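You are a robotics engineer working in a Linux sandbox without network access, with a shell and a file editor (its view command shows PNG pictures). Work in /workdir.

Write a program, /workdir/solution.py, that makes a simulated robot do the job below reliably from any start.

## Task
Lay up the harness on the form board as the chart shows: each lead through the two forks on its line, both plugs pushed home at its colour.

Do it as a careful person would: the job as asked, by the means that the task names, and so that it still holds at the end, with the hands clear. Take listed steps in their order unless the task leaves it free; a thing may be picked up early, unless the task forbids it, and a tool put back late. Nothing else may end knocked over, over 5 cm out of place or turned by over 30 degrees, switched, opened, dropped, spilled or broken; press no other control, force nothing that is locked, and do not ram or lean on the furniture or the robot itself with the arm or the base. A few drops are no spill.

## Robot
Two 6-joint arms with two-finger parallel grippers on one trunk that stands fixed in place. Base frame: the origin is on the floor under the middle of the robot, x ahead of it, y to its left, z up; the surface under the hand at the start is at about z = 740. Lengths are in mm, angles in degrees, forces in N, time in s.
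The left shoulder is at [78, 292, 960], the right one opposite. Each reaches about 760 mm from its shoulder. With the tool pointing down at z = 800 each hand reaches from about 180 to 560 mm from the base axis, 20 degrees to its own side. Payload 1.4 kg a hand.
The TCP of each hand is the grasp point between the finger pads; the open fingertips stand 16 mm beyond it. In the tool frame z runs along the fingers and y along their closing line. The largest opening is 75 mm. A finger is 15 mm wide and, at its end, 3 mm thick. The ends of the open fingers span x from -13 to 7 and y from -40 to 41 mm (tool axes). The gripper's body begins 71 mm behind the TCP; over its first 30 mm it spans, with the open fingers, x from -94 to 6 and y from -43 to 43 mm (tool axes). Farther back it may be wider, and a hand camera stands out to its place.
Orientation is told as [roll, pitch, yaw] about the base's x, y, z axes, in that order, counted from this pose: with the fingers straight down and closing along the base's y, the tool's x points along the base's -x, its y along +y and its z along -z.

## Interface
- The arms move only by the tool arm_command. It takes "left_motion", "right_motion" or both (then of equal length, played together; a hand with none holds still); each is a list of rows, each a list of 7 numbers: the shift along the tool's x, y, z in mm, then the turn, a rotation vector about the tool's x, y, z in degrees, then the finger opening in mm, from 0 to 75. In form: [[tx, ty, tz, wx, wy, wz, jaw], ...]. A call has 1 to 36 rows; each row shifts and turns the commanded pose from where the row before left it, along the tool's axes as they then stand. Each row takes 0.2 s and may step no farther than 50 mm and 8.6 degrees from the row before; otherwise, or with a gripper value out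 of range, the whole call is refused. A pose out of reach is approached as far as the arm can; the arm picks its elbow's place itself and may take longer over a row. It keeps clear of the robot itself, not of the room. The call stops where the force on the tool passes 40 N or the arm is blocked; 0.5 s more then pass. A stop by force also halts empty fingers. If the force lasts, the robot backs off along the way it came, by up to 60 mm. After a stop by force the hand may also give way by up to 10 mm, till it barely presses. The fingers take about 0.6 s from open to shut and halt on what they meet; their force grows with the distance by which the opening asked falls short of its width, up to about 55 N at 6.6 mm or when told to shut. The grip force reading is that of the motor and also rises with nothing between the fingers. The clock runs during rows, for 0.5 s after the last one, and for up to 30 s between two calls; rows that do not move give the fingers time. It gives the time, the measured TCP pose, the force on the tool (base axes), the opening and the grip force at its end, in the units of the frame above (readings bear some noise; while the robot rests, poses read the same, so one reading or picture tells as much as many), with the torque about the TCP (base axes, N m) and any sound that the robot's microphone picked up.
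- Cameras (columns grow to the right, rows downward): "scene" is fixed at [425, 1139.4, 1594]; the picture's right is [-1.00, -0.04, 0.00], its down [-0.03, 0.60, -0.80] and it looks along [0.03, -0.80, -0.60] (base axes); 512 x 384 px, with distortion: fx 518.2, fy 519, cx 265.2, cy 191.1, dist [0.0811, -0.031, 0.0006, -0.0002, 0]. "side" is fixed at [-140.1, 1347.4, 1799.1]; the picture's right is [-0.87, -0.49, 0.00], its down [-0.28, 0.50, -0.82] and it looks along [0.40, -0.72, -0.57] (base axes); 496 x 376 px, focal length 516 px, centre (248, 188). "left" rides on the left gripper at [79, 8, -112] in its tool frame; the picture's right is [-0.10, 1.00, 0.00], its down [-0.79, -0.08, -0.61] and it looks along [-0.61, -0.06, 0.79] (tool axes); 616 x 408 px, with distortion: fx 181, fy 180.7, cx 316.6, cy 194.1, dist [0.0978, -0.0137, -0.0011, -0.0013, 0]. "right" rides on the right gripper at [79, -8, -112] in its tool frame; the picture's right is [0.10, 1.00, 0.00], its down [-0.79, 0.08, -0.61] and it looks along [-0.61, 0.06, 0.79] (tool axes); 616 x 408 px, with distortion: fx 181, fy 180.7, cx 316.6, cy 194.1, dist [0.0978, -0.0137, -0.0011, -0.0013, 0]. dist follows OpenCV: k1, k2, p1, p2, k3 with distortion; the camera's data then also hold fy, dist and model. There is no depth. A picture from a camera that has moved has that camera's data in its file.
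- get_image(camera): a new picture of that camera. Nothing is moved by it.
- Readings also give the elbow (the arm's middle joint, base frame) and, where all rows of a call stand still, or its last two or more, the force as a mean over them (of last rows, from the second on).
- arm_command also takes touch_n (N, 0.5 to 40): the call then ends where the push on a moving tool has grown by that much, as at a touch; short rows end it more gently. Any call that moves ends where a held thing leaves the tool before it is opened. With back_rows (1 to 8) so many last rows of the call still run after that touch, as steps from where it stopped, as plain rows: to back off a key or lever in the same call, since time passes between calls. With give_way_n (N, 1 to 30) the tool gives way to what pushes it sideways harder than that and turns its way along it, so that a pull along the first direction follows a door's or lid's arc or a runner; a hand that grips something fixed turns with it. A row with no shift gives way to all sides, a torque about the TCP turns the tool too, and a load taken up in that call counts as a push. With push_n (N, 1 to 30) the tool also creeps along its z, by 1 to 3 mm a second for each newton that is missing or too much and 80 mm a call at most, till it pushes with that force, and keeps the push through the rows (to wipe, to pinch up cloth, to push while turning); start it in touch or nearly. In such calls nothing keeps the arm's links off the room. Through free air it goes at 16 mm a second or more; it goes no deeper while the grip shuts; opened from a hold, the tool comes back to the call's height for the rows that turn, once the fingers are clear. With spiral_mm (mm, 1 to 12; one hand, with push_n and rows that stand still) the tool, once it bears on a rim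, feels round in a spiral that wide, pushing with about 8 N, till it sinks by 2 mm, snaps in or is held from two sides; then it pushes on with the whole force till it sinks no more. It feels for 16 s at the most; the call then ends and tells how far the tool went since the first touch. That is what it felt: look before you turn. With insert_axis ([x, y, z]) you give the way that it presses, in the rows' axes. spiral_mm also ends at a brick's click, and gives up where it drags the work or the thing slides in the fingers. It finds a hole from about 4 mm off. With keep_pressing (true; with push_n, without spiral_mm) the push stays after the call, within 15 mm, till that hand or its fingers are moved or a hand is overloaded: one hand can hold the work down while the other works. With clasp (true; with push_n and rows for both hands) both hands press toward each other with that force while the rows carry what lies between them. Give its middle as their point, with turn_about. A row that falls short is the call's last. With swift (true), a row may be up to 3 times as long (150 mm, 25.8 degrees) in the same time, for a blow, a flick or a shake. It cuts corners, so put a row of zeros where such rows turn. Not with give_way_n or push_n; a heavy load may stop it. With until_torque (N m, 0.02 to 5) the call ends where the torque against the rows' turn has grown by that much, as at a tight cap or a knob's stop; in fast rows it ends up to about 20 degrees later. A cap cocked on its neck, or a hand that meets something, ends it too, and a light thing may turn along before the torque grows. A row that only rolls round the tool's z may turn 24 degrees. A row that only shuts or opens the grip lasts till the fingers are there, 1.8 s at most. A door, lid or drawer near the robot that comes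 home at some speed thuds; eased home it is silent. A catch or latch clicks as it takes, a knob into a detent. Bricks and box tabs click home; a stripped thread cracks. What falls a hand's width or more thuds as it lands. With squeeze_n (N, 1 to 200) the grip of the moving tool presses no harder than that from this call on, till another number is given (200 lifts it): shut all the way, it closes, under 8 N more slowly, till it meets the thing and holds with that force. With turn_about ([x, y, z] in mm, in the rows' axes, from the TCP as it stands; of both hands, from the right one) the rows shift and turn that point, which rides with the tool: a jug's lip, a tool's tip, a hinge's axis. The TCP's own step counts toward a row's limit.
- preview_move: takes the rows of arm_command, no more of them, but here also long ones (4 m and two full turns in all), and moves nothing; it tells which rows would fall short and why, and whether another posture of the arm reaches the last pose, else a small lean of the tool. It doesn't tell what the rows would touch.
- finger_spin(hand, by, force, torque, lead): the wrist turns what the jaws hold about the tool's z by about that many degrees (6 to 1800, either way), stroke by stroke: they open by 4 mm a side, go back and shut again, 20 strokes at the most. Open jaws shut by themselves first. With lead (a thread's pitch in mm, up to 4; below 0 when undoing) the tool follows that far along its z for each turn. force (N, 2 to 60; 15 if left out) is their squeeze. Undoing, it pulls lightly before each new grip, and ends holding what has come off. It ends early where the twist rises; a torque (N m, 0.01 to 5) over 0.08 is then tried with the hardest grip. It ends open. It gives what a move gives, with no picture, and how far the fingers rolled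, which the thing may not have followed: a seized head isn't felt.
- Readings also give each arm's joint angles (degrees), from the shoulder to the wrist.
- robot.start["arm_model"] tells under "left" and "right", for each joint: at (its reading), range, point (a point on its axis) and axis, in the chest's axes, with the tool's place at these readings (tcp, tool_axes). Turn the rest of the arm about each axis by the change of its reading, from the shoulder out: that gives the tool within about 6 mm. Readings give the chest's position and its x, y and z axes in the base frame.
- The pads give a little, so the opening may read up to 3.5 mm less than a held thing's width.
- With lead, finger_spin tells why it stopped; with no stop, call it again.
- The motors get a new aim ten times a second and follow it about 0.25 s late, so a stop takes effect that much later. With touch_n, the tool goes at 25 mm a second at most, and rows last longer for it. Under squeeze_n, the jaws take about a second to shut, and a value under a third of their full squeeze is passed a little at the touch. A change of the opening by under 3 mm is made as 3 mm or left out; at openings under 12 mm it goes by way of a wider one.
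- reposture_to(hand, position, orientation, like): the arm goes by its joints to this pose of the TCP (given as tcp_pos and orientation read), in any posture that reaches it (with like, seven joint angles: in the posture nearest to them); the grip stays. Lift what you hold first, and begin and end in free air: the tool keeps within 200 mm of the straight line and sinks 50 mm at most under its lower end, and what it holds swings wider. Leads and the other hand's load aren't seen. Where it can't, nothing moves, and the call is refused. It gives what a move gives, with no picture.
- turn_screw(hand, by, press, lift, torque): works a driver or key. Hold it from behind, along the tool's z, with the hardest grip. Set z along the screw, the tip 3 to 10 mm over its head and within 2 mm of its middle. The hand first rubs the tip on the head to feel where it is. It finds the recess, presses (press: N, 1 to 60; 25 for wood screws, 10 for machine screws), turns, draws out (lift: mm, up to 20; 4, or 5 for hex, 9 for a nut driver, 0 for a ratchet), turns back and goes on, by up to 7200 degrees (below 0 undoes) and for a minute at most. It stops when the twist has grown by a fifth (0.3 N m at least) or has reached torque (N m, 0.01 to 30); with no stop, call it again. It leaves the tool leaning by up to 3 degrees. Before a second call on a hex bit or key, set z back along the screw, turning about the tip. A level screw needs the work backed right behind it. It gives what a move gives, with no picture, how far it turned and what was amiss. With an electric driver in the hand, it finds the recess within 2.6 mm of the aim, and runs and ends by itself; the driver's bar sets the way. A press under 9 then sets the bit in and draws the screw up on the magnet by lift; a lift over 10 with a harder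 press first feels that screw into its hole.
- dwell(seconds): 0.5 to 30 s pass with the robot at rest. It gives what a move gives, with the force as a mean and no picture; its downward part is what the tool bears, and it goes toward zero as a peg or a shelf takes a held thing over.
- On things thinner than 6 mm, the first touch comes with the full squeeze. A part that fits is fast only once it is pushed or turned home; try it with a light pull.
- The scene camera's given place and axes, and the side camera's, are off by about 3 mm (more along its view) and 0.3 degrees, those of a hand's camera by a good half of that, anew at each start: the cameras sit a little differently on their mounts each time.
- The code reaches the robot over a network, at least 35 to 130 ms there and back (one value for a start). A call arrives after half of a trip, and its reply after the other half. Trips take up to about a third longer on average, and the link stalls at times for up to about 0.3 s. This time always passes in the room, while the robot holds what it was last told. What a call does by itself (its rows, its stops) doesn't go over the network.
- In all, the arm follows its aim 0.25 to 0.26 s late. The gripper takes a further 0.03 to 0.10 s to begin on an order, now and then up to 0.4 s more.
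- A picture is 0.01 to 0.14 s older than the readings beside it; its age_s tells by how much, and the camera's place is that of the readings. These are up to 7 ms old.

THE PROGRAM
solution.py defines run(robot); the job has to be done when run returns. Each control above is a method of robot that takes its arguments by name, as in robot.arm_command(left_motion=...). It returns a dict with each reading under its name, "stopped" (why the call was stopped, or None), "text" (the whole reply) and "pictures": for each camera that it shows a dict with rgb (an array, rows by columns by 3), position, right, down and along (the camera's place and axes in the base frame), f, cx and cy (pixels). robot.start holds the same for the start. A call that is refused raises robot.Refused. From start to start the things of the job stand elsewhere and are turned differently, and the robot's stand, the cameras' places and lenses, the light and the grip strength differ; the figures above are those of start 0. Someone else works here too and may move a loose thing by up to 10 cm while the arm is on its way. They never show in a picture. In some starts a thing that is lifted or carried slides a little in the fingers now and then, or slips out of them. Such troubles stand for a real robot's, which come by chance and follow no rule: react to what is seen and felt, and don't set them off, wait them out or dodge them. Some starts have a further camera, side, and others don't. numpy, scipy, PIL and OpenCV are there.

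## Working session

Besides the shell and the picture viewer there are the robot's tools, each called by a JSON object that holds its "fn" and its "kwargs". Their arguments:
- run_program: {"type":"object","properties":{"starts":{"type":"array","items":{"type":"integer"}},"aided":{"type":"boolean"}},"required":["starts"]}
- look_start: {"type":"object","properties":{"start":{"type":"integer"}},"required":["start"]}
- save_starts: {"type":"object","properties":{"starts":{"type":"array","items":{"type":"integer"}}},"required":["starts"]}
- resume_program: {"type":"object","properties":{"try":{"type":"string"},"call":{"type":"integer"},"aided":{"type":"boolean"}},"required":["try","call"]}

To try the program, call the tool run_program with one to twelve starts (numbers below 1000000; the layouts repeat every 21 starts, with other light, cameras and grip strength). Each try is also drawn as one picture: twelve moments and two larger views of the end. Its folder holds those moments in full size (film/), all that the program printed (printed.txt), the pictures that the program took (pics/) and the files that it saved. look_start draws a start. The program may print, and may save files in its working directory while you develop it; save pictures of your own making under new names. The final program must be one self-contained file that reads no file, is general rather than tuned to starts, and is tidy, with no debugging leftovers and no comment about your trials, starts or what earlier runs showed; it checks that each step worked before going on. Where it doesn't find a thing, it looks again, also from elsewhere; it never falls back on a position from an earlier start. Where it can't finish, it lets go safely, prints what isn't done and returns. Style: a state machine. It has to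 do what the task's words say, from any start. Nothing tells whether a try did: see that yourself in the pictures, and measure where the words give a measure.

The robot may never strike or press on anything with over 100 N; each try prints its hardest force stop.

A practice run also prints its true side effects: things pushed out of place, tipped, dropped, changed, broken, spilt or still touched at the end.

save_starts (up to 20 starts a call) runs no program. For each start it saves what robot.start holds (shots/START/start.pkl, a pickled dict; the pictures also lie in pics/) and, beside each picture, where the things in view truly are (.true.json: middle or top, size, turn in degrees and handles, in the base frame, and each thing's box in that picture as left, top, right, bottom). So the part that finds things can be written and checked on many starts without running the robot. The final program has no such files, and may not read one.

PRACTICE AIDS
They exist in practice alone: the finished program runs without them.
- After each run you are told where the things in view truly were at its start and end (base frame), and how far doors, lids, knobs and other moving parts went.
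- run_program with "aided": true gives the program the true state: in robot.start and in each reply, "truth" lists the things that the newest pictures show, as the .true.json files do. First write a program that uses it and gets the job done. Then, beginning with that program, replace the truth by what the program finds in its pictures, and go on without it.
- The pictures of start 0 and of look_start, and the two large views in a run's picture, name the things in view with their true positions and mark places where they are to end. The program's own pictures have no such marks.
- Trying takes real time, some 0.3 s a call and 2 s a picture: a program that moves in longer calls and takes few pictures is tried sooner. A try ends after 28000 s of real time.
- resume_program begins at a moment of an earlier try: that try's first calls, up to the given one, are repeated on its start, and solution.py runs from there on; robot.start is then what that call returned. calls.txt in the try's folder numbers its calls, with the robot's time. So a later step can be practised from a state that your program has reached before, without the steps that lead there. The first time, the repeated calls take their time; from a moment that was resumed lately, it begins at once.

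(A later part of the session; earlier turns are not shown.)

```bash
cd /workdir && cat src/a_geom.py src/b_board.py src/c_view.py
```

```text
import itertools

import cv2
import numpy as np
from scipy.spatial.transform import Rotation

# ---------------------------------------------------------------- poses (4 x 4, mm and degrees)

X, Y, Z = np.eye(3)
DOWN = np.diag([-1.0, 1.0, -1.0])


def turn(vector):
    """Rotation matrix of a rotation vector in degrees."""
    return cv2.Rodrigues(np.radians(np.asarray(vector, float)))[0]


def turn_of(matrix):
    return np.degrees(Rotation.from_matrix(matrix).as_rotvec())


def pose(position=(0, 0, 0), rotation=np.eye(3)):
    out = np.eye(4)
    out[:3, :3], out[:3, 3] = rotation, position
    return out


def inv(t):
    return pose(-t[:3, :3].T @ t[:3, 3], t[:3, :3].T)


def apply(t, points):
    return np.asarray(points, float) @ t[:3, :3].T + t[:3, 3]


def shifted(t, shift):
    return pose(t[:3, 3] + shift, t[:3, :3])


def nudged(t, step):
    """The pose shifted by step[:3] and turned about its own origin by step[3:], in outer axes."""
    return pose(t[:3, 3] + step[:3], turn(step[3:]) @ t[:3, :3])


def step_between(a, b):
    """The step that nudges a to b."""
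    return np.r_[b[:3, 3] - a[:3, 3], turn_of(b[:3, :3] @ a[:3, :3].T)]


def norm(v):
    return np.linalg.norm(v, axis=-1)


def unit(v):
    v = np.asarray(v, float)
    return v / np.maximum(norm(v), 1e-9)[..., None]


def ray_hits_boxes(origins, directions, boxes, reach=np.inf):
    """Whether each ray meets one of the axis-parallel boxes (n, 2, 3) within reach times its direction."""
    d = np.where(np.abs(directions) < 1e-9, 1e-9, directions)[:, None]
    o = np.broadcast_to(origins, directions.shape)[:, None]
    t0, t1 = (boxes[None, :, 0] - o) / d, (boxes[None, :, 1] - o) / d
    enter, leave = np.minimum(t0, t1).max(2), np.maximum(t0, t1).min(2)
    return ((leave > np.maximum(enter, 0)) & (enter < reach)).any(1)


# ---------------------------------------------------------------- the arms' kinematics

JOINT_RANGE = np.array([[-148, 173], [-88, 118], [2, 175], [-88, 88], [2, 178], [-118, 118]], float)
SHOULDER_OUT, UPPER_ARM, FOREARM, WRIST = 20.0, 264.0, np.array([245.0, 0, 60.0]), 74.0
HAND = np.array([-44.0, 0, -166.3])
FOREARM_LENGTH = float(norm(FOREARM))
FOREARM_ANGLE = float(np.degrees(np.arctan2(FOREARM[2], FOREARM[0])))
FULL_STRETCH = UPPER_ARM + FOREARM_LENGTH


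class Chain:
    """Forward and inverse kinematics of one arm."""

    def __init__(self, base, mirror):
        self.base, self.mirror = np.asarray(base, float), mirror

    def frames(self, q):
        """Points and axes of the six joints, and the tool's pose."""
        m = self.mirror
        axes = (m * Z, Y, Y, Y, -m * X, -m * Z)
        links = (SHOULDER_OUT * X, UPPER_ARM * Z, FOREARM, -WRIST * Z, 0 * Z, HAND)
        p, r, points, directions = self.base, np.eye(3), [], []
        for axis, angle, link in zip(axes, q - np.array([0, 0, 90, 90, 90, 0]), links):
            points.append(p)
            directions.append(r @ axis)
            r = r @ turn(axis * angle)
            p = p + r @ link
        return np.array(points), np.array(directions), pose(p, r @ DOWN)

    def forward(self, q):
        return self.frames(q)[2]

    def jacobian(self, q, point=None):
        """Motion of a point on the tool (mm) and the tool's turn (degrees) for a degree of each joint."""
        points, axes, tool = self.frames(q)
        point = tool[:3, 3] if point is None else point
        return np.hstack([np.radians(np.cross(axes, point - points)), axes]).T

    def solve(self, tool):
        """Joint angles for a pose, and how far the wrist stands from the shoulder."""
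        r = tool[:3, :3] @ DOWN
        wrist = tool[:3, 3] - r @ HAND - self.base
        heading = np.degrees(np.arctan2(wrist[1], wrist[0]))
        back = turn(-heading * Z)
        m = back @ r
        pitch, side, roll = np.degrees([np.arctan2(m[0, 2], m[2, 2]), -np.arcsin(np.clip(m[1, 2], -1, 1)),
                                        np.arctan2(m[1, 0], m[1, 1])])
        w = back @ wrist + turn(pitch * Y) @ (WRIST * Z) - SHOULDER_OUT * X
        stretch = np.hypot(w[0], w[2])
        cosine = (stretch ** 2 - UPPER_ARM ** 2 - FOREARM_LENGTH ** 2) / (2 * UPPER_ARM * FOREARM_LENGTH)
        bend = np.arccos(np.clip(cosine, -1, 1))
        lead = np.arctan2(FOREARM_LENGTH * np.sin(bend), UPPER_ARM + FOREARM_LENGTH * np.cos(bend))
        q2, q3 = np.degrees(np.arctan2(w[0], w[2]) - lead), np.degrees(bend) + FOREARM_ANGLE
        return np.array([self.mirror * heading, q2, q3, pitch + 180 - q2 - q3,
                         90 - self.mirror * side, -self.mirror * roll]), stretch

    def margin(self, tool):
        """How well a pose lies in reach: the least travel that a joint, or the stretched arm, has to spare."""
        q, stretch = self.solve(tool)
        return min((FULL_STRETCH - stretch) / 2.5, np.min(q - JOINT_RANGE[:, 0]), np.min(JOINT_RANGE[:, 1] - q))


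# ---------------------------------------------------------------- the form board and the plugs
# Board frame: origin in the middle of the board's top, y along it towards the socket strip.

COLOURS = ("red", "green", "blue", "yellow")
BOARD_HALF = np.array([104.8, 329.6])
BOARD_THICKNESS = 12.0
HOUSING_HEIGHT, HOUSING_DEPTH, HOUSING_HALF_WIDTH, STRIP_HALF_WIDTH = 38.0, 34.0, 20.0, 88.0
HOLE_HEIGHT, HOLE_HALF = 20.0, (7.3, 4.7)
FORKS = np.array([[0.0, 120.0], [40.0, -20.0], [-40.0, -20.0]])
# For each line: its socket in the strip, its second fork, its single socket, and its offset in the forks.
LINES = {"red": ((22, 269.8), 1, (78, -170.2), 5.0), "blue": ((-66, 269.8), 1, (28, -280.2), 1.6),
         "yellow": ((66, 269.8), 2, (-26, -260.2), -1.7), "green": ((-22, 269.8), 2, (-78, -150.2), -5.3)}
HOUSINGS = np.array([[(-STRIP_HALF_WIDTH, 269.8, 0), (STRIP_HALF_WIDTH, 269.8 + HOUSING_DEPTH, HOUSING_HEIGHT)]]
                    + [[(x - HOUSING_HALF_WIDTH, y - HOUSING_DEPTH, 0), (x + HOUSING_HALF_WIDTH, y, HOUSING_HEIGHT)]
                       for _, _, (x, y), _ in LINES.values()])

# Plug frame: origin in the middle of the body, y towards the nose, z through the broad face.
BODY_HALF, NOSE_HALF = np.array([10.0, 14.0, 7.5]), np.array([7.0, 6.0, 4.5])
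BOOT = np.array([0, -BODY_HALF[1] - 4, 0])
NOSE_TIP = np.array([0, BODY_HALF[1] + 2 * NOSE_HALF[1], 0])
NOSE_LENGTH = 2 * NOSE_HALF[1]
# From the middle of one plug's body to the other's.
LEAD_LENGTH = {"red": 486.0, "green": 466.0, "blue": 611.0, "yellow": 591.0}


def plug_boxes():
    nose = np.array([0, BODY_HALF[1] + NOSE_HALF[1], 0])
    return np.array([[-BODY_HALF, BODY_HALF], [nose - NOSE_HALF, nose + NOSE_HALF]])


def board_marks():
    """Points on the board's lines and edges: place, way along, way to the marked side, kind, colour."""
    marks = []

    def stroke(a, b, side, kind, colour, count, margin):
        a, b = np.asarray(a, float), np.asarray(b, float)
        for t in np.linspace(margin, 1 - margin, count):
            marks.append((a + (b - a) * t, unit(b - a), side, kind, colour))

    def rectangle(middle, u, v, inward, kind, colour, counts, margin=0.2):
        for a, b, count in ((u, v, counts[0]), (-u, v, counts[0]), (v, u, counts[1]), (-v, u, counts[1])):
            stroke(middle + a - b, middle + a + b, -inward * unit(a), kind, colour, count, margin)

    rectangle(0 * Z, BOARD_HALF[0] * X, BOARD_HALF[1] * Y, 1, "rim", "white", (60, 24), 0.02)
    for colour, (a, fork, b, offset) in LINES.items():
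        line = [a, (a[0], a[1] - 36), FORKS[0] + (offset, 0), FORKS[fork] + (0.9 * offset, 0), (b[0], b[1] + 36), b]
        for i, (count, margin) in enumerate(((4, 0.15), (10, 0.22), (10, 0.18), (12, 0.15), (4, 0.15))):
            stroke([*line[i], 0], [*line[i + 1], 0], X, "line", colour, count, margin)
        for (x, y), way in ((a, 1), (b, -1)):
            rectangle(np.array([x, y + 11.2 * way, HOUSING_HEIGHT + 0.3]), 13.05 * X, 9.1 * Y, 1, "label", colour, (5, 7))
            rectangle(np.array([x, y, HOLE_HEIGHT]), HOLE_HALF[0] * X, HOLE_HALF[1] * Z, -1, "hole", "grey", (3, 3))
    for fork, angle in itertools.product(FORKS, np.arange(16) * 22.5 + 11):
        out = turn(angle * Z) @ X
        marks.append((np.r_[fork, 0.8] + 16 * out, np.cross(Z, out), out, "foot", "white"))
    return [np.array(column) for column in zip(*marks)]


MARK_POINT, MARK_ALONG, MARK_SIDE, MARK_KIND, MARK_COLOUR = board_marks()


# ---------------------------------------------------------------- pictures

def sample(image, points):
    """Bilinear values of an image at pixel positions of any shape (..., 2)."""
    flat = np.asarray(points, np.float32).reshape(-1, 2)
    count = len(flat)
    grid = np.resize(flat, (count // 1000 + 1, 1000, 2)) if count else np.zeros((1, 1, 2), np.float32)
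    values = cv2.remap(image, grid, None, cv2.INTER_LINEAR, borderMode=cv2.BORDER_REPLICATE)
    return values.reshape(-1, *image.shape[2:])[:count].reshape(*np.shape(points)[:-1], *image.shape[2:])


def best_peaks(response, offsets, floor, spread):
    """For each row the strongest peak near offset 0: its offset, and whether there is one."""
    mid, before, after = response[:, 1:-1], response[:, :-2], response[:, 2:]
    worth = np.where((mid >= before) & (mid > after) & (mid > np.reshape(floor, (-1, 1))), mid, 0)
    worth = worth * np.exp(-0.5 * (offsets[1:-1] / spread) ** 2)
    i, rows = worth.argmax(1), np.arange(len(worth))
    b, m, a = before[rows, i], mid[rows, i], after[rows, i]
    fine = 0.5 * (b - a) / np.minimum(b - 2 * m + a, -1e-9)
    return offsets[i + 1] + np.clip(fine, -1, 1) * (offsets[1] - offsets[0]), worth[rows, i] > 0


def robust_step(residuals, state, centre, weights, scale):
    """One Gauss-Newton step on residuals(state), drawn towards centre; gives the new state and its covariance."""
    r = residuals(state)
    jac = np.stack([(residuals(state + 0.01 * e) - r) / 0.01 for e in np.eye(len(state))], 1)
    w = 4 / (1 + (r / scale) ** 2) ** 2
    covariance = np.linalg.inv(jac.T @ (jac * w[:, None]) + np.diag(weights))
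    return state - covariance @ (jac.T @ (w * r) + weights * (state - centre)), covariance


class View:
    """A picture with its camera. The camera's pose (x right, y down, z along) is refined against the board."""

    def __init__(self, picture, white=None):
        u, _, vt = np.linalg.svd(np.array([picture["right"], picture["down"], picture["along"]], float).T)
        self.camera = pose(picture["position"], u @ vt)
        self.focal = np.array([picture["f"], picture.get("fy", picture["f"])], float)
        self.centre = np.array([picture["cx"], picture["cy"]], float)
        self.dist = np.asarray(picture.get("dist", np.zeros(5)), float)
        rgb = np.asarray(picture["rgb"], np.float32)
        self.size = np.array(rgb.shape[1::-1])
        if white is None:
            least = rgb.min(2)
            white = np.median(rgb[least >= np.percentile(least, 97)], 0)
        self.white = white
        self.raw, self.rgb = rgb, rgb / np.asarray(white, np.float32)
        r, g, b = self.rgb.transpose(2, 0, 1)
        self.maps = {"red": np.maximum(0, r - g - 0.25 * np.maximum(g - b, 0)) / 0.6,
                     "green": np.maximum(0, g - r - 0.4 * np.maximum(b - g, 0)) / 0.35,
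                     "blue": np.maximum(0, b - g - 0.08) / 0.4,
                     "yellow": np.maximum(0, np.minimum(r, g) - b) / 0.65,
                     "white": self.rgb.min(2), "grey": self.rgb.mean(2)}
        self.blocked, self.fingers = np.zeros(rgb.shape[:2], bool), np.zeros(rgb.shape[:2], np.float32)
        self.purities = {}

    def purity(self, colour):
        """From 0 to 1, how surely each pixel has a lead's colour, be it lit or shaded."""
        if colour not in self.purities:
            r, g, b = self.rgb.transpose(2, 0, 1)
            lead, low, high = {"red": (r - np.maximum(g, b) - 2 * np.maximum(g - b - 0.05, 0), 0.2, 0.45),
                               "green": (g - np.maximum(r, b), 0.1, 0.3),
                               "blue": (b - np.maximum(r, g), 0.27, 0.42),
                               "yellow": (np.minimum(r, g) - b - np.abs(r - 1.1 * g), 0.15, 0.4)}[colour]
            self.purities[colour] = np.clip((lead / (self.rgb.max(2) + 0.06) - low) / (high - low), 0, 1)
        return self.purities[colour]

    def project(self, points, camera=None):
        camera = self.camera if camera is None else camera
        q = (np.asarray(points, float) - camera[:3, 3]) @ camera[:3, :3]
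        depth = np.maximum(q[..., 2], 1e-3)
        x, y = np.clip(q[..., 0] / depth, -3, 3), np.clip(q[..., 1] / depth, -3, 3)
        k1, k2, p1, p2, k3 = self.dist
        r2 = x * x + y * y
        radial = 1 + r2 * (k1 + r2 * (k2 + r2 * k3))
        uv = np.stack([x * radial + 2 * p1 * x * y + p2 * (r2 + 2 * x * x),
                       y * radial + p1 * (r2 + 2 * y * y) + 2 * p2 * x * y], -1) * self.focal + self.centre
        corner = np.sum((self.size / 2 / self.focal) ** 2)
        return np.where(((q[..., 2] < 5) | (r2 > 1.2 * corner))[..., None], -1e3, uv)

    def rays(self, pixels):
        matrix = np.array([[self.focal[0], 0, self.centre[0]], [0, self.focal[1], self.centre[1]], [0, 0, 1]])
        xy = cv2.undistortPoints(np.asarray(pixels, float).reshape(-1, 1, 2), matrix, self.dist)[:, 0]
        return np.c_[xy, np.ones(len(xy))] @ self.camera[:3, :3].T

    def open_at(self, pixels, border=3):
        """Whether pixels lie in the picture and clear of the robot."""
        inside = np.all((pixels > border) & (pixels < self.size - 1 - border), -1)
        u, v = np.moveaxis(np.clip(np.round(pixels), 0, self.size - 1).astype(int), -1, 0)
        return inside & ~self.blocked[v, u]

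    def block_gripper(self):
        """Marks the hand's own dark fingers and body in a hand camera's picture."""
        zone = np.zeros(self.blocked.shape, np.uint8)
        outline = np.array([(-62, -32), (62, -32), (168, 70), (100, 215), (-100, 215), (-168, 70)])
        cv2.fillPoly(zone, [np.round(outline * self.focal / 181 + self.centre).astype(np.int32)], 1)
        smooth = cv2.blur(self.rgb, (3, 3))
        dark = (smooth.max(2) < 0.36) & (np.ptp(smooth, axis=2) < 0.06)
        self.fingers = cv2.morphologyEx(zone & dark, cv2.MORPH_OPEN, np.ones((3, 3), np.uint8)).astype(np.float32)
        self.blocked = cv2.dilate(self.fingers.astype(np.uint8), np.ones((5, 5), np.uint8)) > 0

    # ---- the board

    def match_board(self, camera, span, covered=()):
        """Looks across each visible mark for its line or edge. The camera is given in the board's frame."""
        uv = self.project(MARK_POINT, camera)
        along = unit(self.project(MARK_POINT + MARK_ALONG, camera) - uv)
        normal = along[:, ::-1] * (-1, 1)
        scale = np.sum((self.project(MARK_POINT + MARK_SIDE, camera) - uv) * normal, 1)
        normal, scale = normal * np.sign(scale)[:, None], np.abs(scale)
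        sight = camera[:3, 3] - MARK_POINT
        use = self.open_at(uv) & (scale > 0.12) & (scale < 20)
        use &= ~ray_hits_boxes(MARK_POINT, sight, HOUSINGS + [[1.0], [-1.0]], 1)
        use &= ~((MARK_KIND == "hole") & ((sight[:, 1] * MARK_POINT[:, 1] > 0) | (scale < 0.7)))
        use &= ~((MARK_KIND == "foot") & (scale < 0.6))
        use &= ~(np.isin(MARK_COLOUR, covered) & (MARK_KIND == "line"))
        index = np.flatnonzero(use)
        offsets = np.arange(-span - 4, span + 4.01, 0.5)
        points = uv[index, None] + offsets[:, None] * normal[index, None]
        profiles = np.zeros(points.shape[:2], np.float32)
        for colour in set(MARK_COLOUR[index]):
            rows = MARK_COLOUR[index] == colour
            profiles[rows] = sample(self.maps[colour], points[rows])
        is_line = MARK_KIND[index] == "line"
        inner = offsets[7:-7]
        sigma = np.where(is_line, np.clip(1.3 * scale[index], 0.75, 3), 1.0)[:, None, None]
        s = (offsets[None, None] - inner[None, :, None]) / sigma
        kernel = np.where(is_line[:, None, None], 0.2 * (1 - s * s), 0.5 * s) * np.exp(-0.5 * s * s) / sigma
        response = np.einsum("nij,nj->ni", kernel - kernel.mean(2, keepdims=True), profiles)
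        floor = np.where(is_line, 0.05, np.where(np.isin(MARK_KIND[index], ("hole", "foot")), 0.1, 0.22))
        found, ok = best_peaks(response, inner, floor, 0.8 * span)
        return index[ok], (uv[index] + found[:, None] * normal[index])[ok], normal[index][ok], len(index)

    def coarse_turn(self, frame, mount, extent):
        """The turn of the camera's carrier that lays the board's coloured marks best on their colours."""
        coloured = np.isin(MARK_COLOUR, COLOURS)
        points = (MARK_POINT + 3 * MARK_SIDE * (MARK_KIND == "label")[:, None])[coloured]
        layer = np.array([COLOURS.index(c) for c in MARK_COLOUR[coloured]])
        distance = np.stack([cv2.distanceTransform((self.maps[c] < 0.35).astype(np.uint8), cv2.DIST_L2, 3)
                             for c in COLOURS])
        best = np.zeros(3)
        for stride, count in ((2.0, int(np.ceil(extent / 2))), (1.0, 1)):
            near = np.exp(-0.5 * (np.minimum(distance, 99) / (2.5 * stride)) ** 2)
            scores = []
            for cell in itertools.product(range(-count, count + 1), repeat=3):
                angles = best + stride * np.array(cell)
                uv = self.project(points, nudged(frame, np.r_[0, 0, 0, angles]) @ mount)
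                seen = self.open_at(uv, 0)
                u, v = np.round(uv[seen]).astype(int).T
                scores.append((near[layer[seen], v, u].sum() + 0.5 * np.sum(~seen) - 0.05 * angles @ angles, *angles))
            best = np.array(max(scores)[1:])
        return best

    def fit_board(self, frame, mount, spread, start=np.zeros(6), spans=(9, 7, 5, 3, 2.5, 2.5), covered=()):
        """Refines frame (in the board's frame), which carries the camera at mount.

        Gives the step found, its covariance, and the counts of marks that fit and that should show."""
        state, weights = np.array(start, float), 1 / np.asarray(spread, float) ** 2
        covariance, fitting, shown = np.diag(1 / weights), 0, 0
        for span in spans:
            index, found, normal, shown = self.match_board(nudged(frame, state) @ mount, span, covered)
            if len(index) < 12:
                return state, covariance, 0, shown

            def residuals(x):
                return np.sum((self.project(MARK_POINT[index], nudged(frame, x) @ mount) - found) * normal, 1)

            for _ in range(3):
                state, covariance = robust_step(residuals, state, 0, weights, span / 2.5)
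            fitting = int(np.sum(np.abs(residuals(state)) < 0.7))
        return state, covariance, fitting, shown

    # ---- plugs

    def plug_edges(self, plug, board):
        """Points (plug frame) on the plug's visible edges, their pixels, normals there, and which are creases.

        A normal points out of the outline, or across a crease towards the shaded face."""
        boxes, eye, up = plug_boxes(), apply(inv(plug), self.camera[:3, 3]), plug[2, :3]
        points, along, outward, crease = [], [], [], []
        for low, high in boxes:
            middle, half = (low + high) / 2, (high - low) / 2
            for k, si, sj in itertools.product(range(3), (-1, 1), (-1, 1)):
                ni, nj, way = si * np.eye(3)[k - 1], sj * np.eye(3)[k - 2], np.eye(3)[k]
                edge = middle + (ni + nj) * half
                facings = np.array([ni, nj]) @ unit(eye - edge)
                inner = facings.min() > 0.2 and abs((ni - nj) @ up) > 0.5 and (ni + nj)[1] * middle[1] >= 0
                if inner or facings[0] * facings[1] < 0:
                    for t in np.linspace(1.5 - half[k], half[k] - 1.5, int(half[k] * 0.7) + 1):
                        points.append(edge + t * way - 0.25 * (ni + nj))
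                        along.append(way)
                        outward.append((ni - nj) * np.sign((nj - ni) @ up) if inner else ni + nj)
                        crease.append(inner)
        points, along, outward, crease = map(np.array, (points, along, outward, crease))
        across = unit(np.cross(along, eye - points))
        across *= np.sign(np.sum(across * outward, 1))[:, None]
        solids = np.vstack([boxes, [[(-4.5, -BODY_HALF[1] - 14, -4.5), (4.5, -BODY_HALF[1], 4.5)]]])
        free = ~ray_hits_boxes(points + 1.5 * unit(eye - points), eye - points, solids)
        for gap in (0.8, 2.0):
            free &= crease | ~ray_hits_boxes(eye, points + gap * across - eye, solids)
        on_board = apply(inv(board) @ plug, points)
        free &= ~ray_hits_boxes(on_board, apply(inv(board), self.camera[:3, 3]) - on_board, HOUSINGS + [[-1.5], [1.5]], 1)
        uv = self.project(apply(plug, points))
        normal = unit(self.project(apply(plug, points + along)) - uv)[:, ::-1] * (-1, 1)
        normal *= np.sign(np.sum((self.project(apply(plug, points + across)) - uv) * normal, 1))[:, None]
        free &= np.all((uv > 3) & (uv < self.size - 4), 1)
        for side in (-1.5, 1.5):
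            free &= sample(self.fingers, uv + side * normal) < 0.5 + (side > 0)
        return points[free], uv[free], normal[free], crease[free]

    def match_plug(self, plug, board, colour, span):
        """Looks across the plug's outline for the edge of its colour, and across its creases for a step of shade."""
        points, uv, normal, crease = self.plug_edges(plug, board)
        offsets = np.arange(-span - 3, span + 3.01, 0.5)
        lines = uv[:, None] + offsets[:, None] * normal[:, None]
        pure = sample(self.purity(colour), lines)
        s = offsets[None] - offsets[5:-5, None]
        falling = (-0.5 * s * np.exp(-0.5 * s * s)).T
        shading = np.log(sample(self.rgb, lines).max(2) + 0.1) @ (-s * np.exp(-s * s)).T * (pure @ np.abs(falling) > 1.3)
        response = np.where(crease[:, None], 3 * shading, pure @ falling)
        found, ok = best_peaks(response, offsets[5:-5], 0.35, 0.8 * span)
        edge = uv + found[:, None] * normal
        close = np.arange(-2.5, 2.51, 0.25)
        for _ in range(2):
            colours = sample(self.rgb, edge[:, None] + close[:, None] * normal[:, None])
            own, other = colours[:, :3].mean(1), colours[:, -3:].mean(1)
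            share = np.einsum("nij,nj->ni", colours - other[:, None], own - other) / (norm(own - other)[:, None] ** 2 + 1e-6)
            edge += (np.clip((np.clip(share, -0.1, 1.1).mean(1) - 0.5) * 5.25, -1, 1) * ~crease)[:, None] * normal
        ok &= ~crease | (span < 5)
        return points[ok], edge[ok], normal[ok], ~crease[ok], np.sum(~crease)

    def fit_plug(self, board, colour, guess, spread, pivot=np.zeros(3), spans=(8, 6, 4, 3, 2, 2)):
        """Refines a plug's pose by its edges, within spread along and about its own axes through pivot.

        Gives the pose and the share of the outline that fits."""
        def moved(x):
            return guess @ nudged(pose(pivot), x[:6]) @ pose(-pivot)

        state, weights, share = np.zeros(7), 1 / np.r_[spread, 0.3] ** 2, 0.0
        for span in spans:
            points, found, normal, outline, shown = self.match_plug(moved(state), board, colour, span)
            if np.sum(outline) < 8:
                return guess, 0.0

            def residuals(x):
                return np.sum((self.project(apply(moved(x), points)) - found) * normal, 1) + x[6] * outline

            for _ in range(3):
                state, _ = robust_step(residuals, state, 0, weights, span / 2.2)
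            share = np.sum(np.abs(residuals(state)[outline]) < 0.8) / max(shown, 20)
        self.last = state, residuals(state), outline, found
        return moved(state), share
```

```bash
cd /workdir && cat src/d_arm.py src/e_plan.py
```

```text
# ---------------------------------------------------------------- the arms

CAMERA_MOUNT = {"left": pose((79.2, 8.1, -112.3), turn((-28.46, -31.37, 91.75))),
                "right": pose((78.6, -8.0, -112.5), turn((-30.59, -27.72, 81.12)))}
JOINT_STIFFNESS = np.array([80.0, 80.0, 80.0, 10.0, 10.0, 10.0])
# How far friction lets each joint trail its command, in degrees.
JOINT_PLAY = np.array([0.16, 0.75, 0.36, 0.25, 0.33, 0.25])


class PoseError:
    """Gaussian-process estimate of the step from a hand's read pose to its true one, learnt from board sightings."""

    def __init__(self, chain):
        self.chain, self.sightings, self.weights = chain, [], None

    def describe(self, read, moment):
        q = self.chain.solve(read)[0]
        jac = self.chain.jacobian(q)
        basis = np.zeros((6, 21))
        basis[3:, :6] = 2.0 * jac[3:]
        basis[:, 6:12] = 0.3 * jac
        basis[:3, 12:15], basis[3:, 15:18] = 7.0 * np.eye(3), 0.4 * np.eye(3)
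        basis[:3, 18:] = 1.5 * read[:3, :3]
        place = np.r_[read[:3, 3], 150 * read[:3, 0], 250 * read[:3, 2]]
        return basis, place, moment

    @staticmethod
    def kernel(first, second):
        (basis_a, place_a, time_a), (basis_b, place_b, time_b) = (map(np.array, zip(*s)) for s in (first, second))
        far = norm(place_a[:, None] - place_b[None])
        smooth = np.exp(-0.5 * (far / 250) ** 2)
        local = np.exp(-far / 60 - np.abs(time_a[:, None] - time_b[None]) / 12)
        return (basis_a.reshape(-1, 21) @ basis_b.reshape(-1, 21).T
                + np.kron(smooth, np.diag([4, 4, 4, 0.5, 0.5, 0.5])) + np.kron(local, np.diag([1, 1, 1, 0.1, 0.1, 0.1])))

    def add(self, read, moment, step, covariance):
        self.sightings.append((self.describe(read, moment), step, covariance))
        if len(self.sightings) > 36:
            places = np.array([s[0][1] for s in self.sightings])
            gaps = norm(places[:, None] - places[None]) + 1e6 * np.tri(len(places))
            del self.sightings[int(gaps[:-6].min(1).argmin())]
        self.known = [s[0] for s in self.sightings]
        gram = self.kernel(self.known, self.known)
        for i, (_, _, noise) in enumerate(self.sightings):
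            gram[6 * i:6 * i + 6, 6 * i:6 * i + 6] += noise + 1e-4 * np.eye(6)
        self.inverse = np.linalg.inv(gram)
        self.weights = self.inverse @ np.concatenate([s[1] for s in self.sightings])

    def predict(self, read, moment, with_spread=False):
        here = [self.describe(read, moment)]
        if self.weights is None:
            step, covariance = np.zeros(6), self.kernel(here, here)
        else:
            link = self.kernel(here, self.known)
            step = link @ self.weights
            covariance = self.kernel(here, here) - link @ self.inverse @ link.T if with_spread else None
        return (step, np.sqrt(np.abs(np.diag(covariance)))) if with_spread else step


class Arm:
    """One arm: what it reads, what it was last told, and where its tool truly is."""

    def __init__(self, side, start):
        joints = start["arm_model"][side]["point"]
        base = np.array(start["chest position"]) + [joints[0][0], joints[0][1], joints[1][2]]
        self.side, self.mount, self.outward = side, CAMERA_MOUNT[side], Y if side == "left" else -Y
        self.chain = Chain(base, 1 if side == "right" else -1)
        self.error = PoseError(self.chain)
        self.take(start)
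        self.command, self.jaw = self.read, min(self.width, 75.0)
        self.sag, self.sense = np.zeros(6), np.zeros(6)

    def take(self, reply):
        angles = Rotation.from_euler("xyz", reply[self.side + "_orientation"], degrees=True)
        self.read = pose(reply[self.side + "_tcp_pos"], angles.as_matrix() @ DOWN)
        self.q = np.delete(reply[self.side + "_joint angles"], 2)
        self.force = np.array(reply[self.side + "_contact_force"])
        self.width, self.time = reply[self.side + "_gripper_width"], reply["time"]

    @property
    def tool(self):
        return nudged(self.read, self.error.predict(self.read, self.time))

    def as_read(self, tool):
        """The pose that the arm reads when its tool truly stands at the given one."""
        return nudged(tool, -self.error.predict(tool, self.time))

    @property
    def aim(self):
        """The commanded joint angles."""
        return self.chain.solve(self.command)[0]

    def command_for(self, angles):
        low, high = (JOINT_RANGE + [0.7, -0.7]).T
        return self.chain.forward(np.clip(angles, np.maximum(low, [-360, -360, FOREARM_ANGLE + 12, -360, 0, -360]), high))

    def path(self, start, goal, count):
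        """Joint angles from one read pose to another: along a straight line, or directly where that is out of reach."""
        step, shares = step_between(start, goal), np.arange(1, count + 1) / count
        q0, q1 = self.chain.solve(start)[0], self.chain.solve(goal)[0]
        poses = [nudged(start, step * share) for share in shares]
        angles = [self.chain.solve(p)[0] for p in poses]
        if np.abs(np.diff([q0] + angles, axis=0)).max() < 20 and all(self.chain.margin(p) > 1 for p in poses):
            return angles
        return [q0 + (q1 - q0) * share for share in shares]

    def course(self, angles):
        """Commands that take the joints through rows of angles, each joint led by its sag and its play."""
        commands, before = [], self.q
        for q in angles:
            moving = np.abs(q - before) > 0.15
            self.sense, before = np.where(moving, np.sign(q - before), self.sense), np.where(moving, q, before)
            commands.append(self.command_for(q + self.sag + JOINT_PLAY * self.sense))
        return commands

    def yield_to(self, force, point):
        """How far the soft joints give (degrees) when a point of the tool presses with a force."""
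        lever = self.chain.jacobian(self.q, apply(self.read, point))[:3] / np.radians(1) / 1000
        return np.degrees(lever.T @ force / JOINT_STIFFNESS)

    def joint_step(self, step, point):
        """The change of the joints that moves a point of the tool by a small step; the sticky shoulder rests."""
        weights = np.array([1, 1, 1, 0.6, 0.6, 0.6])
        jac = self.chain.jacobian(self.q, apply(self.read, point)) * weights[:, None]
        return np.linalg.solve(jac.T @ jac + np.diag([0.02, 1e4, 0.05, 0.02, 0.02, 0.02]), jac.T @ (weights * step))


class Rig:
    """The robot's two arms and its cameras."""

    def __init__(self, robot):
        self.robot, self.reply = robot, robot.start
        self.arms = [Arm(side, robot.start) for side in ("left", "right")]
        self.board = None
        self.whites = {}

    def play(self, paths, **options):
        """Sends each arm its list of commanded poses; tells whether all rows ran."""
        length = max(len(p) for p in paths.values())
        stages = [{arm: arm.command for arm in paths}]
        for i in range(length):
            before = stages[-1]
            steps = {arm: step_between(before[arm], path[min(i, len(path) - 1)]) for arm, path in paths.items()}
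            count = int(max(max(norm(s[:3]) / 48, norm(s[3:]) / 8.4) for s in steps.values())) + 1
            stages += [{arm: nudged(before[arm], steps[arm] * (k + 1) / count) for arm in paths} for k in range(count)]
        for first in range(1, len(stages), 36):
            motions = {}
            for arm in paths:
                rows = motions[arm.side + "_motion"] = []
                for stage in stages[first:first + 36]:
                    step = inv(arm.command) @ stage[arm]
                    rows.append([*step[:3, 3].tolist(), *turn_of(step[:3, :3]).tolist(), float(arm.jaw)])
                    arm.command = stage[arm]
            self.reply = self.robot.arm_command(**motions, **options)
            for arm in self.arms:
                arm.take(self.reply)
            if self.reply["stopped"] or "out of reach" in self.reply["text"]:
                for arm in paths:
                    arm.command = arm.read
                return False
        return True

    def move(self, *stages, stride=30.0):
        """Takes the tools through free air by stages, each a true pose for one arm or both."""
        places = {arm: arm.read for stage in stages for arm in stage}
        angles = {arm: [] for arm in places}
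        for stage in stages:
            goals = {**places, **{arm: arm.as_read(tool) for arm, tool in stage.items()}}
            steps = [step_between(places[arm], goals[arm]) for arm in places]
            count = int(max(max(norm(s[:3]), 4.5 * norm(s[3:])) for s in steps) / stride) + 1
            for arm in places:
                angles[arm] += arm.path(places[arm], goals[arm], count)
            places = goals
        done = self.play({arm: arm.course(rows + rows[-1:]) for arm, rows in angles.items()})
        if done:
            for arm in places:
                arm.sag = np.clip(arm.aim - arm.q - JOINT_PLAY * arm.sense, -3, 3)
        return done

    def travel(self, arm, tool):
        """Brings an empty hand over the fittings to a pose."""
        def raised(t):
            return shifted(t, max(0, self.board[2, 3] + 100 - t[2, 3]) * Z)

        near = norm((tool - arm.tool)[:2, 3]) < 25
        stages = [{arm: tool}] if near else [{arm: raised(arm.tool)}, {arm: raised(tool)}, {arm: tool}]
        return self.move(*stages, stride=40) or self.move(*stages[-2:], stride=20)

    def shift_joints(self, arm, *changes):
        """Turns the joints by small angles in turn, taking up the play of those that change their way."""
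        aim, commands = arm.aim, []
        for change in changes:
            sense = np.where(np.abs(change) > 0.07, np.sign(change), arm.sense)
            change, arm.sense = change + 0.85 * JOINT_PLAY * (sense - arm.sense), sense
            rows = max(2, int(np.abs(change).max() / 3) + 1)
            commands += [arm.command_for(aim + change * min(1, (i + 1) / rows)) for i in range(rows + 1)]
            aim = aim + change
        return self.play({arm: commands})

    def set_jaws(self, openings, rows=4):
        for arm, opening in openings.items():
            arm.jaw = opening
        return self.play({arm: [arm.command] * rows for arm in openings})

    def settle(self, arm, tool, point=np.zeros(3), tolerance=1.0, tries=3):
        """Works off, in small steps, what a point of the tool stands off its goal."""
        goal = arm.as_read(tool)
        for _ in range(tries):
            error = np.r_[apply(goal, point) - apply(arm.read, point), step_between(arm.read, goal)[3:]]
            trace("settle", None, error)
            if norm(error[:3]) < tolerance and norm(error[3:]) < 2:
                return
            if norm(error[:3]) > 12 or norm(error[3:]) > 2.5:
                self.move({arm: tool}, stride=10)
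            else:
                self.shift_joints(arm, arm.joint_step(error, point))

    def look(self, arm, learn=True):
        """A picture from a hand, its camera placed by the board where that shows."""
        view = View(self.robot.get_image(camera=arm.side)["pictures"][arm.side], self.whites.get(arm.side))
        view.block_gripper()
        read = arm.read = view.camera @ inv(arm.mount)
        step, spread = arm.error.predict(read, arm.time, True)
        frame = inv(self.board) @ nudged(read, step)
        spread = 2 * spread + [1, 1, 1, 0.3, 0.3, 0.3]
        starts = [np.zeros(6)] + [np.r_[shift, 0, 0, 0] for shift in (5 * Y, -5 * Y, 5 * X, -5 * X)]
        if spread[3:].max() > 2.5:
            starts.insert(0, np.r_[0, 0, 0, view.coarse_turn(frame, arm.mount, min(8, 1.5 * spread[3:].max()))])
        fits = []
        for start in starts:
            fits.append(view.fit_board(frame, arm.mount, spread, start))
            if fits[-1][2] > 0.72 * fits[-1][3]:
                break
        state, covariance, fitting, shown = max(fits, key=lambda fit: fit[2] - 0.3 * fit[3])
        view.placed = fitting >= 25 and fitting > 0.55 * shown
        view.counts = fitting, shown
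        view.tool = self.board @ nudged(frame, state) if view.placed else nudged(read, step)
        if view.placed and learn:
            arm.error.add(read, arm.time, step_between(read, view.tool), covariance)
        view.camera = view.tool @ arm.mount
        return view


# ---------------------------------------------------------------- grips, reach and clearance

FINGERTIP, FINGER_EDGE, BOOT_WIDTH = 16.0, 5.5, 7.0
FORK_HEIGHT = 55.0
OBSTACLES = np.vstack([HOUSINGS, [[(-BOARD_HALF[0], -BOARD_HALF[1], -40), (BOARD_HALF[0], BOARD_HALF[1], 0)]],
                       [[(x - 21, y - 5, 0), (x + 21, y + 5, FORK_HEIGHT)] for x, y in FORKS]])


def hand_spheres(opening):
    """Centres (tool frame) and radii that outline the fingers, the gripper's body, its camera and its motor."""
    spheres = []
    for z in (16, 11, 5, -3, -12, -22, -33, -44, -55, -66):
        thickness = np.interp(-z, (-16, 12, 41, 66), (3, 8.5, 21, 28))
        for x, y in itertools.product(np.linspace(z - 22, FINGER_EDGE, 2 + (16 - z) // 12), (1, 0, -1)):
            spheres.append((x, y * (opening / 2 + thickness), z, 0))
    spheres += [(x, y, -79, 8) for x in np.linspace(-86, -2, 6) for y in np.linspace(-37, 37, 5)]
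    spheres += [(86, 0, -120, 38), (35, 0, -135, 25), (-44, 0, -125, 42)]
    spheres = np.array(spheres, float)
    return spheres[:, :3], spheres[:, 3]


HAND_CENTRES, HAND_RADII = hand_spheres(14)


def boot_grip(roll, tilt):
    """The tool's pose in the plug's frame: fingers shut on the round boot, their straight edge behind the body."""
    lean = np.radians([abs(roll), tilt])
    rotation = turn(roll * Y) @ turn(-tilt * X) @ np.array([[0, 1, 0], [1, 0, 0], [0, 0, -1.0]])
    beyond = (BODY_HALF[2] - 1 - (BOOT_WIDTH / 2 + 3) * np.sin(lean[0])) / np.cos(lean[0]) - 6 * abs(np.sin(lean[1]))
    edge = np.array([0, -BODY_HALF[1] - (BODY_HALF[2] if tilt > 0 else beyond) * abs(np.tan(lean[1])), 0])
    return pose(edge - rotation @ [FINGER_EDGE, 0, FINGERTIP - max(beyond, 3.5)], rotation)


def clearance(chain, board, tool):
    """How far the hand and wrist keep from the board's fittings and the table; the fingertips may come closer."""
    joints = chain.frames(chain.solve(tool)[0])[0]
    centres = apply(inv(board), np.vstack([apply(tool, HAND_CENTRES), joints[3:5], (joints[2] + 2 * joints[3]) / 3]))
    gaps = np.maximum(OBSTACLES[:, 0] - centres[:, None], centres[:, None] - OBSTACLES[:, 1])
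    distance = norm(np.maximum(gaps, 0)) + np.minimum(gaps.max(2), 0)
    lying = centres[:, 2] + BOARD_THICKNESS
    tips = np.r_[HAND_CENTRES[:, 2] > 0, False, False, False]
    on_board = gaps[:, len(HOUSINGS), :2].max(1) < -4
    distance[tips & on_board, len(HOUSINGS)] += 8
    lying[tips] += 8
    return float(np.min(np.minimum(distance.min(1), lying) - np.r_[HAND_RADII, 50, 45, 40]))


def room(arm, board, tool):
    """How comfortably an arm stands at a pose: below 0 where it can't reach or would touch something."""
    reach = arm.chain.margin(arm.as_read(tool)) - 3
    return reach if reach < 0 else min(reach, 4 * (clearance(arm.chain, board, tool) - 1.5))


def plan_grip(arm, board, plug, stops=()):
    """The easiest grip on a lying plug that also serves at the stops (plug poses): its cost and the grip, or None."""
    best = None
    rolls, tilts = (range(-40, 41, 5), (0, 10, -10)) if stops else (range(-65, 66, 5), range(-30, 31, 10))
    for cost, roll, tilt in sorted((abs(r) + max(0, abs(r) - 30) + 1.5 * abs(t), r, t) for r in rolls for t in tilts):
        if best and cost >= best[0]:
            break
        grip, rooms = boot_grip(roll, tilt), []
        for place in (plug, shifted(plug, 50 * Z), *stops):
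            rooms.append(room(arm, board, place @ grip))
            if rooms[-1] < 0:
                break
        cost += 1.5 * max(0, 10 - min(rooms)) + max(0, 18 - min(rooms[2:], default=18))
        if min(rooms) >= 0 and (not best or cost < best[0]):
            best = cost, grip
    return best


def facing(position, way):
    """A level plug's pose with its nose pointing that way."""
    return pose(position, turn(np.degrees(np.arctan2(-way[0], way[1])) * Z))


def socket_poses(colour):
    """Poses (board frame) of a lead's two plugs when they are home."""
    a, _, b, _ = LINES[colour]
    return (facing([a[0], a[1] - BODY_HALF[1], HOLE_HEIGHT], Y), facing([b[0], b[1] + BODY_HALF[1], HOLE_HEIGHT], -Y))


def laying_poses(colour):
    """Poses (board frame) of a lead's plugs that let it sag into both its forks."""
    first, second = (np.r_[FORKS[i], 0] for i in (0, LINES[colour][1]))
    inward = 4 * np.sign(second[0]) * X
    way = unit(second - first - 2 * inward)
    a = first + inward - 95 * way
    return facing(a + 42 * Z, -way), facing(a + (LEAD_LENGTH[colour] - 10) * way + 52 * Z, way)
```

```bash
cd /workdir && cat src/f_find.py src/g_end.py
```

```text
# ---------------------------------------------------------------- finding the board and the plugs

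TABLE_HEIGHT = 740.0


def plan_grid(x_range, y_range, z, cell):
    xs, ys = np.arange(*x_range, cell), np.arange(*y_range, cell)
    return np.stack(np.broadcast_arrays(xs[:, None], ys[None], z), -1).astype(float)


def find_board(view):
    """The board's pose as a view shows it, and how many of its marks fit; None where it doesn't show."""
    cell, half = 4.0, (65, 95)
    grid = plan_grid((100, 1000), (-800, 800), TABLE_HEIGHT + BOARD_THICKNESS, cell)
    pixels = view.project(grid)
    plan = np.where(view.open_at(pixels), np.minimum(sample(view.maps["white"], pixels), 0.8), 0.3).astype(np.float32)
    local = plan_grid(*[(-h * cell, (h + 0.5) * cell) for h in half], 0, cell)
    guesses = []
    for yaw in range(-24, 25, 3):
        beyond = (np.abs(local @ turn(yaw * Z))[..., :2] - BOARD_HALF).max(-1)
        inside, outside = (beyond < 0) & (beyond > -30), (beyond > 0) & (beyond < 24)
        pattern = (inside / inside.sum() - outside / outside.sum()).astype(np.float32)
        _, score, _, (j, i) = cv2.minMaxLoc(cv2.matchTemplate(plan, pattern, cv2.TM_CCORR))
        guesses.append((score, pose(grid[i + half[0], j + half[1]], turn(yaw * Z))))
    guess = max(guesses, key=lambda g: g[0])[1]
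    state, _, fitting, shown = view.fit_board(np.eye(4), inv(guess) @ view.camera, (12, 12, 5, 0.3, 0.3, 2),
                                              spans=(5, 4, 3, 2.5, 2))
    if fitting < max(50, 0.4 * shown):
        return None
    return guess @ inv(nudged(np.eye(4), state)), fitting


def rest_height(points):
    """Height of the surface (board frame) under points: the board or the table."""
    return np.where(np.all(np.abs(points[..., :2]) < BOARD_HALF, -1), 0.0, -BOARD_THICKNESS)


def plug_probes():
    """Points in a lying plug's frame that should show its colour, and points around it that should not."""
    inside = [(x, y, z) for x in (-7, 0, 7) for y in (-11, -4, 4, 11) for z in (-3, 6)]
    inside += [(x, y, 1) for x in (-4, 4) for y in (17, 23)] * 3 + [(0, y, -3) for y in (-28, -34, -40)]
    outside = [(x, y, 0) for x in (-17, 17) for y in (-12, -4, 4, 12)] + [(x, 32, 0) for x in (-6, 0, 6)]
    outside += [(x, y, 0) for x in (-1, 1) for x, y in ((13 * x, 23), (9 * x, -21), (9 * x, -27))] + [(0, -19, 0)] * 2
    return np.array(inside, float), np.array(outside, float)


PROBES_INSIDE, PROBES_OUTSIDE = plug_probes()


def find_plugs(view, board, colour):
    """Plugs of a colour that lie on the table or the board: pairs of a worth up to 1 and a pose, best first."""
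    cell = 2.5
    grid = plan_grid((-230, 380), (-700, 700), 0, cell)
    grid[..., 2] = rest_height(grid) + BODY_HALF[2]
    pixels = view.project(apply(board, grid))
    plan = sample(view.purity(colour), pixels) * view.open_at(pixels, 1)
    bulk, around = cv2.blur(plan, (7, 7)), cv2.blur(plan, (33, 33))
    peaks = (bulk > 0.5) & (around < 0.45) & (bulk + 1e-3 >= cv2.dilate(bulk, np.ones((9, 9), np.uint8)))
    count, _, _, middles = cv2.connectedComponentsWithStats(cv2.dilate(peaks.astype(np.uint8), np.ones((3, 3), np.uint8)))
    eye, found = apply(inv(board), view.camera[:3, 3]), []
    turns = np.array([turn(yaw * Z) for yaw in range(0, 360, 10)])
    shifts = plan_grid((-12, 13), (-12, 13), 0, 3).reshape(-1, 3)
    ring = 42 * turns[::2, :, 0] - BODY_HALF[2] * Z
    for j, i in np.round(middles[1:count]).astype(int):
        middle = grid[i, j]
        if ray_hits_boxes(middle, (eye - middle)[None], HOUSINGS + [[2.0], [-2.0]], 1)[0]:
            continue
        on_paper = np.mean(sample(view.maps["white"], view.project(apply(board, middle + ring))) > 0.45) > 0.4
        if on_paper and np.any(np.abs(middle[:2]) > BOARD_HALF + 25):
            continue
        worth = 0
        for probes, sign in ((PROBES_INSIDE, 1), (PROBES_OUTSIDE, -1)):
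            points = middle + shifts[:, None, None] + np.einsum("tij,pj->tpi", turns, probes)
            worth = worth + sign * sample(view.purity(colour), view.project(apply(board, points))).mean(-1)
        s, t = np.unravel_index(worth.argmax(), worth.shape)
        place = middle + shifts[s]
        place[2] = rest_height(place) + BODY_HALF[2]
        found.append((float(worth[s, t]), board @ pose(place, turns[t])))
    kept = []
    for worth, plug in sorted(found, key=lambda f: -f[0]):
        if worth > 0.4 and all(norm(plug[:3, 3] - other[:3, 3]) > 30 for _, other in kept):
            kept.append((worth, plug))
    return kept


# ---------------------------------------------------------------- handling one plug

LOOSE, HELD, HOME = "loose", "held", "home"
LYING_SPREAD, HELD_SPREAD = (5, 5, 0.3, 0.7, 0.7, 8), (0.7, 0.5, 0.5, 1.5, 1, 2)
SLID_SPREAD, SEATED_SPREAD = (1.5, 4, 3, 12, 6, 5), (0.5, 5, 0.3, 0.7, 0.7, 0.7)
WIDE_SPANS = (14, 11, 8, 6, 4, 3, 2, 2)


class End:
    """One end of a lead with the hand that works it."""

    def __init__(self, rig, colour, index):
        self.rig, self.colour, self.index, self.arm = rig, colour, index, rig.arms[index]
        self.socket = rig.board @ socket_poses(colour)[index]
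        self.stops = (self.socket, self.before_socket(18))
        self.state, self.lying, self.final = LOOSE, None, False
        self.hold = self.first_hold = None

    def before_socket(self, gap, offset=(0, 0), roll=0):
        return self.socket @ pose([offset[0], -NOSE_LENGTH - gap, offset[1]], turn(roll * Y))

    def tool_for(self, plug):
        return plug @ inv(self.hold)

    def eased(self, plug, most=60):
        """The tool's pose that carries the plug there, rolled about the lead no more than reach and room ask for."""
        tools = {roll: self.tool_for(plug @ pose(rotation=turn(roll * Y))) for roll in range(-most, most + 1, 5)}
        return tools[max(tools, key=lambda roll: min(room(self.arm, self.rig.board, tools[roll]), 12) - 0.1 * abs(roll))]

    @property
    def plug(self):
        return self.socket if self.state == HOME else self.arm.tool @ self.hold if self.state == HELD else self.lying

    def sight(self, reach):
        """Finds the lying plug anew, within reach of where it was; tells whether it is there."""
        view, board = self.rig.look(self.arm), self.rig.board
        plug, share = view.fit_plug(board, self.colour, self.lying, LYING_SPREAD)
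        if share < 0.7:
            guesses = [p for _, p in find_plugs(view, board, self.colour) if norm(p[:3, 3] - self.lying[:3, 3]) < reach]
            fits = [view.fit_plug(board, self.colour, p, LYING_SPREAD) for p in guesses[:4]]
            plug, share = max(fits + [(plug, share)], key=lambda f: f[1])
        trace("sight", self, view, plug, share)
        self.lying = plug if share > 0.5 else None
        return share > 0.5

    def pick(self, grip, final):
        """Takes the plug by its boot; tells whether the hand holds it. Breaks off if the plug has moved."""
        rig, arm, planned = self.rig, self.arm, self.lying
        slant, tip = abs(grip[0, 2]), FINGERTIP * Z

        def tool(back, out, height, opening):
            """Short of the plug by back, drawn out towards the wrist, the open lower finger at that height."""
            drawn = self.lying @ pose([0, -back, 0]) @ grip
            return shifted(drawn, (height + slant * (opening - BOOT_WIDTH) / 2) * Z - out * drawn[:3, 2] * [1, 1, 0])

        arm.jaw = 18
        rig.travel(arm, tool(6, 10, 70, 18))
        for height in (20, None):
            if not self.sight(150):
                return False
            change = step_between(planned, self.lying)
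            if norm(change[:3]) > 25 or abs(change[5]) > 12:
                return False
            if height:
                rig.move({arm: tool(6, 10, height, 18)}, stride=20)
        rig.settle(arm, tool(6, 10, 18, 18), tip, 2, 2)
        rig.move({arm: tool(6, 10, 3, 18)}, stride=6)
        rig.settle(arm, tool(6, 0, 1 if final else 0, 18), tip, 1.8, 2)
        for attempt in range(3):
            if final:
                arm.jaw = 12
                rig.shift_joints(arm, np.zeros(6), arm.joint_step(np.r_[9 * self.lying[:3, 1], 0, 0, 0], tip))
            rig.shift_joints(arm, arm.yield_to(-2.5 * Z, tip))
            rig.set_jaws({arm: 0})
            view = rig.look(arm, learn=False)
            plug, share = view.fit_plug(rig.board, self.colour, self.lying, (5, 8, 0.3, 1, 0.7, 8), spans=WIDE_SPANS)
            self.hold = self.first_hold = inv(view.tool) @ plug
            trace("shut", self, view, plug, share, arm.force)
            if share < 0.5:
                break
            self.lying = plug
            if self.grip_is_sound(final):
                self.state, self.final = HELD, final
                return True
            rig.set_jaws({arm: 16})
            rig.shift_joints(arm, arm.yield_to(2.5 * Z, tip))
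            rig.settle(arm, tool(4, -2 * attempt - 2, 1 if final else -1, 16), tip, 1.8, 2)
        self.let_go()
        return False

    def grip_is_sound(self, final):
        """Whether the fingers hold the boot well inside their tips; for the socket, also close behind the body."""
        boot = apply(self.hold, BOOT)
        if final:
            return 5.5 < self.arm.width < 8.5 and -3 < boot[0] < 5 and abs(boot[1]) < 5 and boot[2] < FINGERTIP - 1.5
        return 3 < self.arm.width < 8.5 and -3 < boot[0] < 14 and abs(boot[1]) < 5 and boot[2] < FINGERTIP - 1

    def check_hold(self):
        """Measures anew how the plug sits in the fingers; tells whether it is still held."""
        view, board = self.rig.look(self.arm), self.rig.board
        plug, share = view.fit_plug(board, self.colour, view.tool @ self.first_hold, HELD_SPREAD, BOOT)
        if share < 0.7:
            slid, better = view.fit_plug(board, self.colour, view.tool @ self.hold, SLID_SPREAD, BOOT, WIDE_SPANS)
            if better > max(0.5, share + 0.15):
                plug, share, self.first_hold = slid, better, inv(view.tool) @ slid
        trace("hold", self, view, plug, share)
        if share > 0.4:
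            self.hold = inv(view.tool) @ plug
        if share > 0.4 and self.arm.width > 2.5:
            return True
        self.state, self.lying = LOOSE, None
        return False

    def let_go(self):
        """Opens the fingers a little and draws them up and away from the plug."""
        self.rig.set_jaws({self.arm: 16})
        tool = self.arm.tool
        clear = shifted(tool, -14 * tool[:3, 2] - 3 * tool[:3, 0] + 4 * Z)
        self.rig.move({self.arm: clear}, {self.arm: shifted(clear, 35 * Z)}, stride=12)

    def nose_place(self, learn):
        """Where the nose's tip stands from the middle of the socket's mouth, in the socket's axes."""
        self.view = self.rig.look(self.arm, learn)
        plug = self.view.tool @ self.hold
        place = apply(inv(self.socket) @ plug, NOSE_TIP) - BODY_HALF[1] * Y
        trace("nose", self, self.view, plug, 0, place, turn_of((inv(self.socket) @ plug)[:3, :3]), self.arm.force)
        return place

    def seated_depth(self, view, guess):
        """How deep the nose of a plug that sits in its socket is in, and the share of its outline that fits."""
        plug, share = view.fit_plug(self.rig.board, self.colour, self.before_socket(-guess), SEATED_SPREAD)
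        trace("seated", self, view, plug, share, (inv(self.socket) @ plug)[1, 3] + NOSE_LENGTH)
        return (inv(self.socket) @ plug)[1, 3] + NOSE_LENGTH, share

    def insert(self, offset):
        """Feeds the nose into the socket's mouth and, if it enters, pushes the plug home; tells whether it is."""
        rig, arm, way = self.rig, self.arm, self.socket[:3, 1]
        nose, start = apply(self.hold, NOSE_TIP), self.tool_for(self.before_socket(4, offset))
        for _ in range(4):
            rig.settle(arm, start, nose, 0.8, 3)
            place = self.nose_place(True)
            if norm(place[::2] - offset) < 1.2 and abs(place[1] + 4) < 2.5:
                break
        ahead, press = arm.joint_step(np.r_[way, 0, 0, 0], nose), arm.yield_to(way, nose)
        before = arm.aim
        rig.shift_joints(arm, (1 - place[1]) * ahead, 3 * ahead + 9 * press)
        depth = self.nose_place(False)[1]
        if 1 < depth < 4:
            twist = arm.joint_step(np.r_[0, 0, 0, 7 * way], nose)
            rig.shift_joints(arm, twist, -2 * twist, twist)
            depth = self.nose_place(False)[1]
        home = False
        for force in (15, 6) if depth >= 4 else ():
            pushed = rig.shift_joints(arm, 4 * ahead + force * press)
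            depth = self.nose_place(False)[1]
            depth, share = self.seated_depth(self.view, depth)
            home = depth > 10.5 and share > 0.5
            if home or not pushed:
                break
        rig.shift_joints(arm, before + (depth - place[1]) * ahead - arm.aim)
        if not home:
            rig.shift_joints(arm, -(depth + 6) * ahead)
        return home
```

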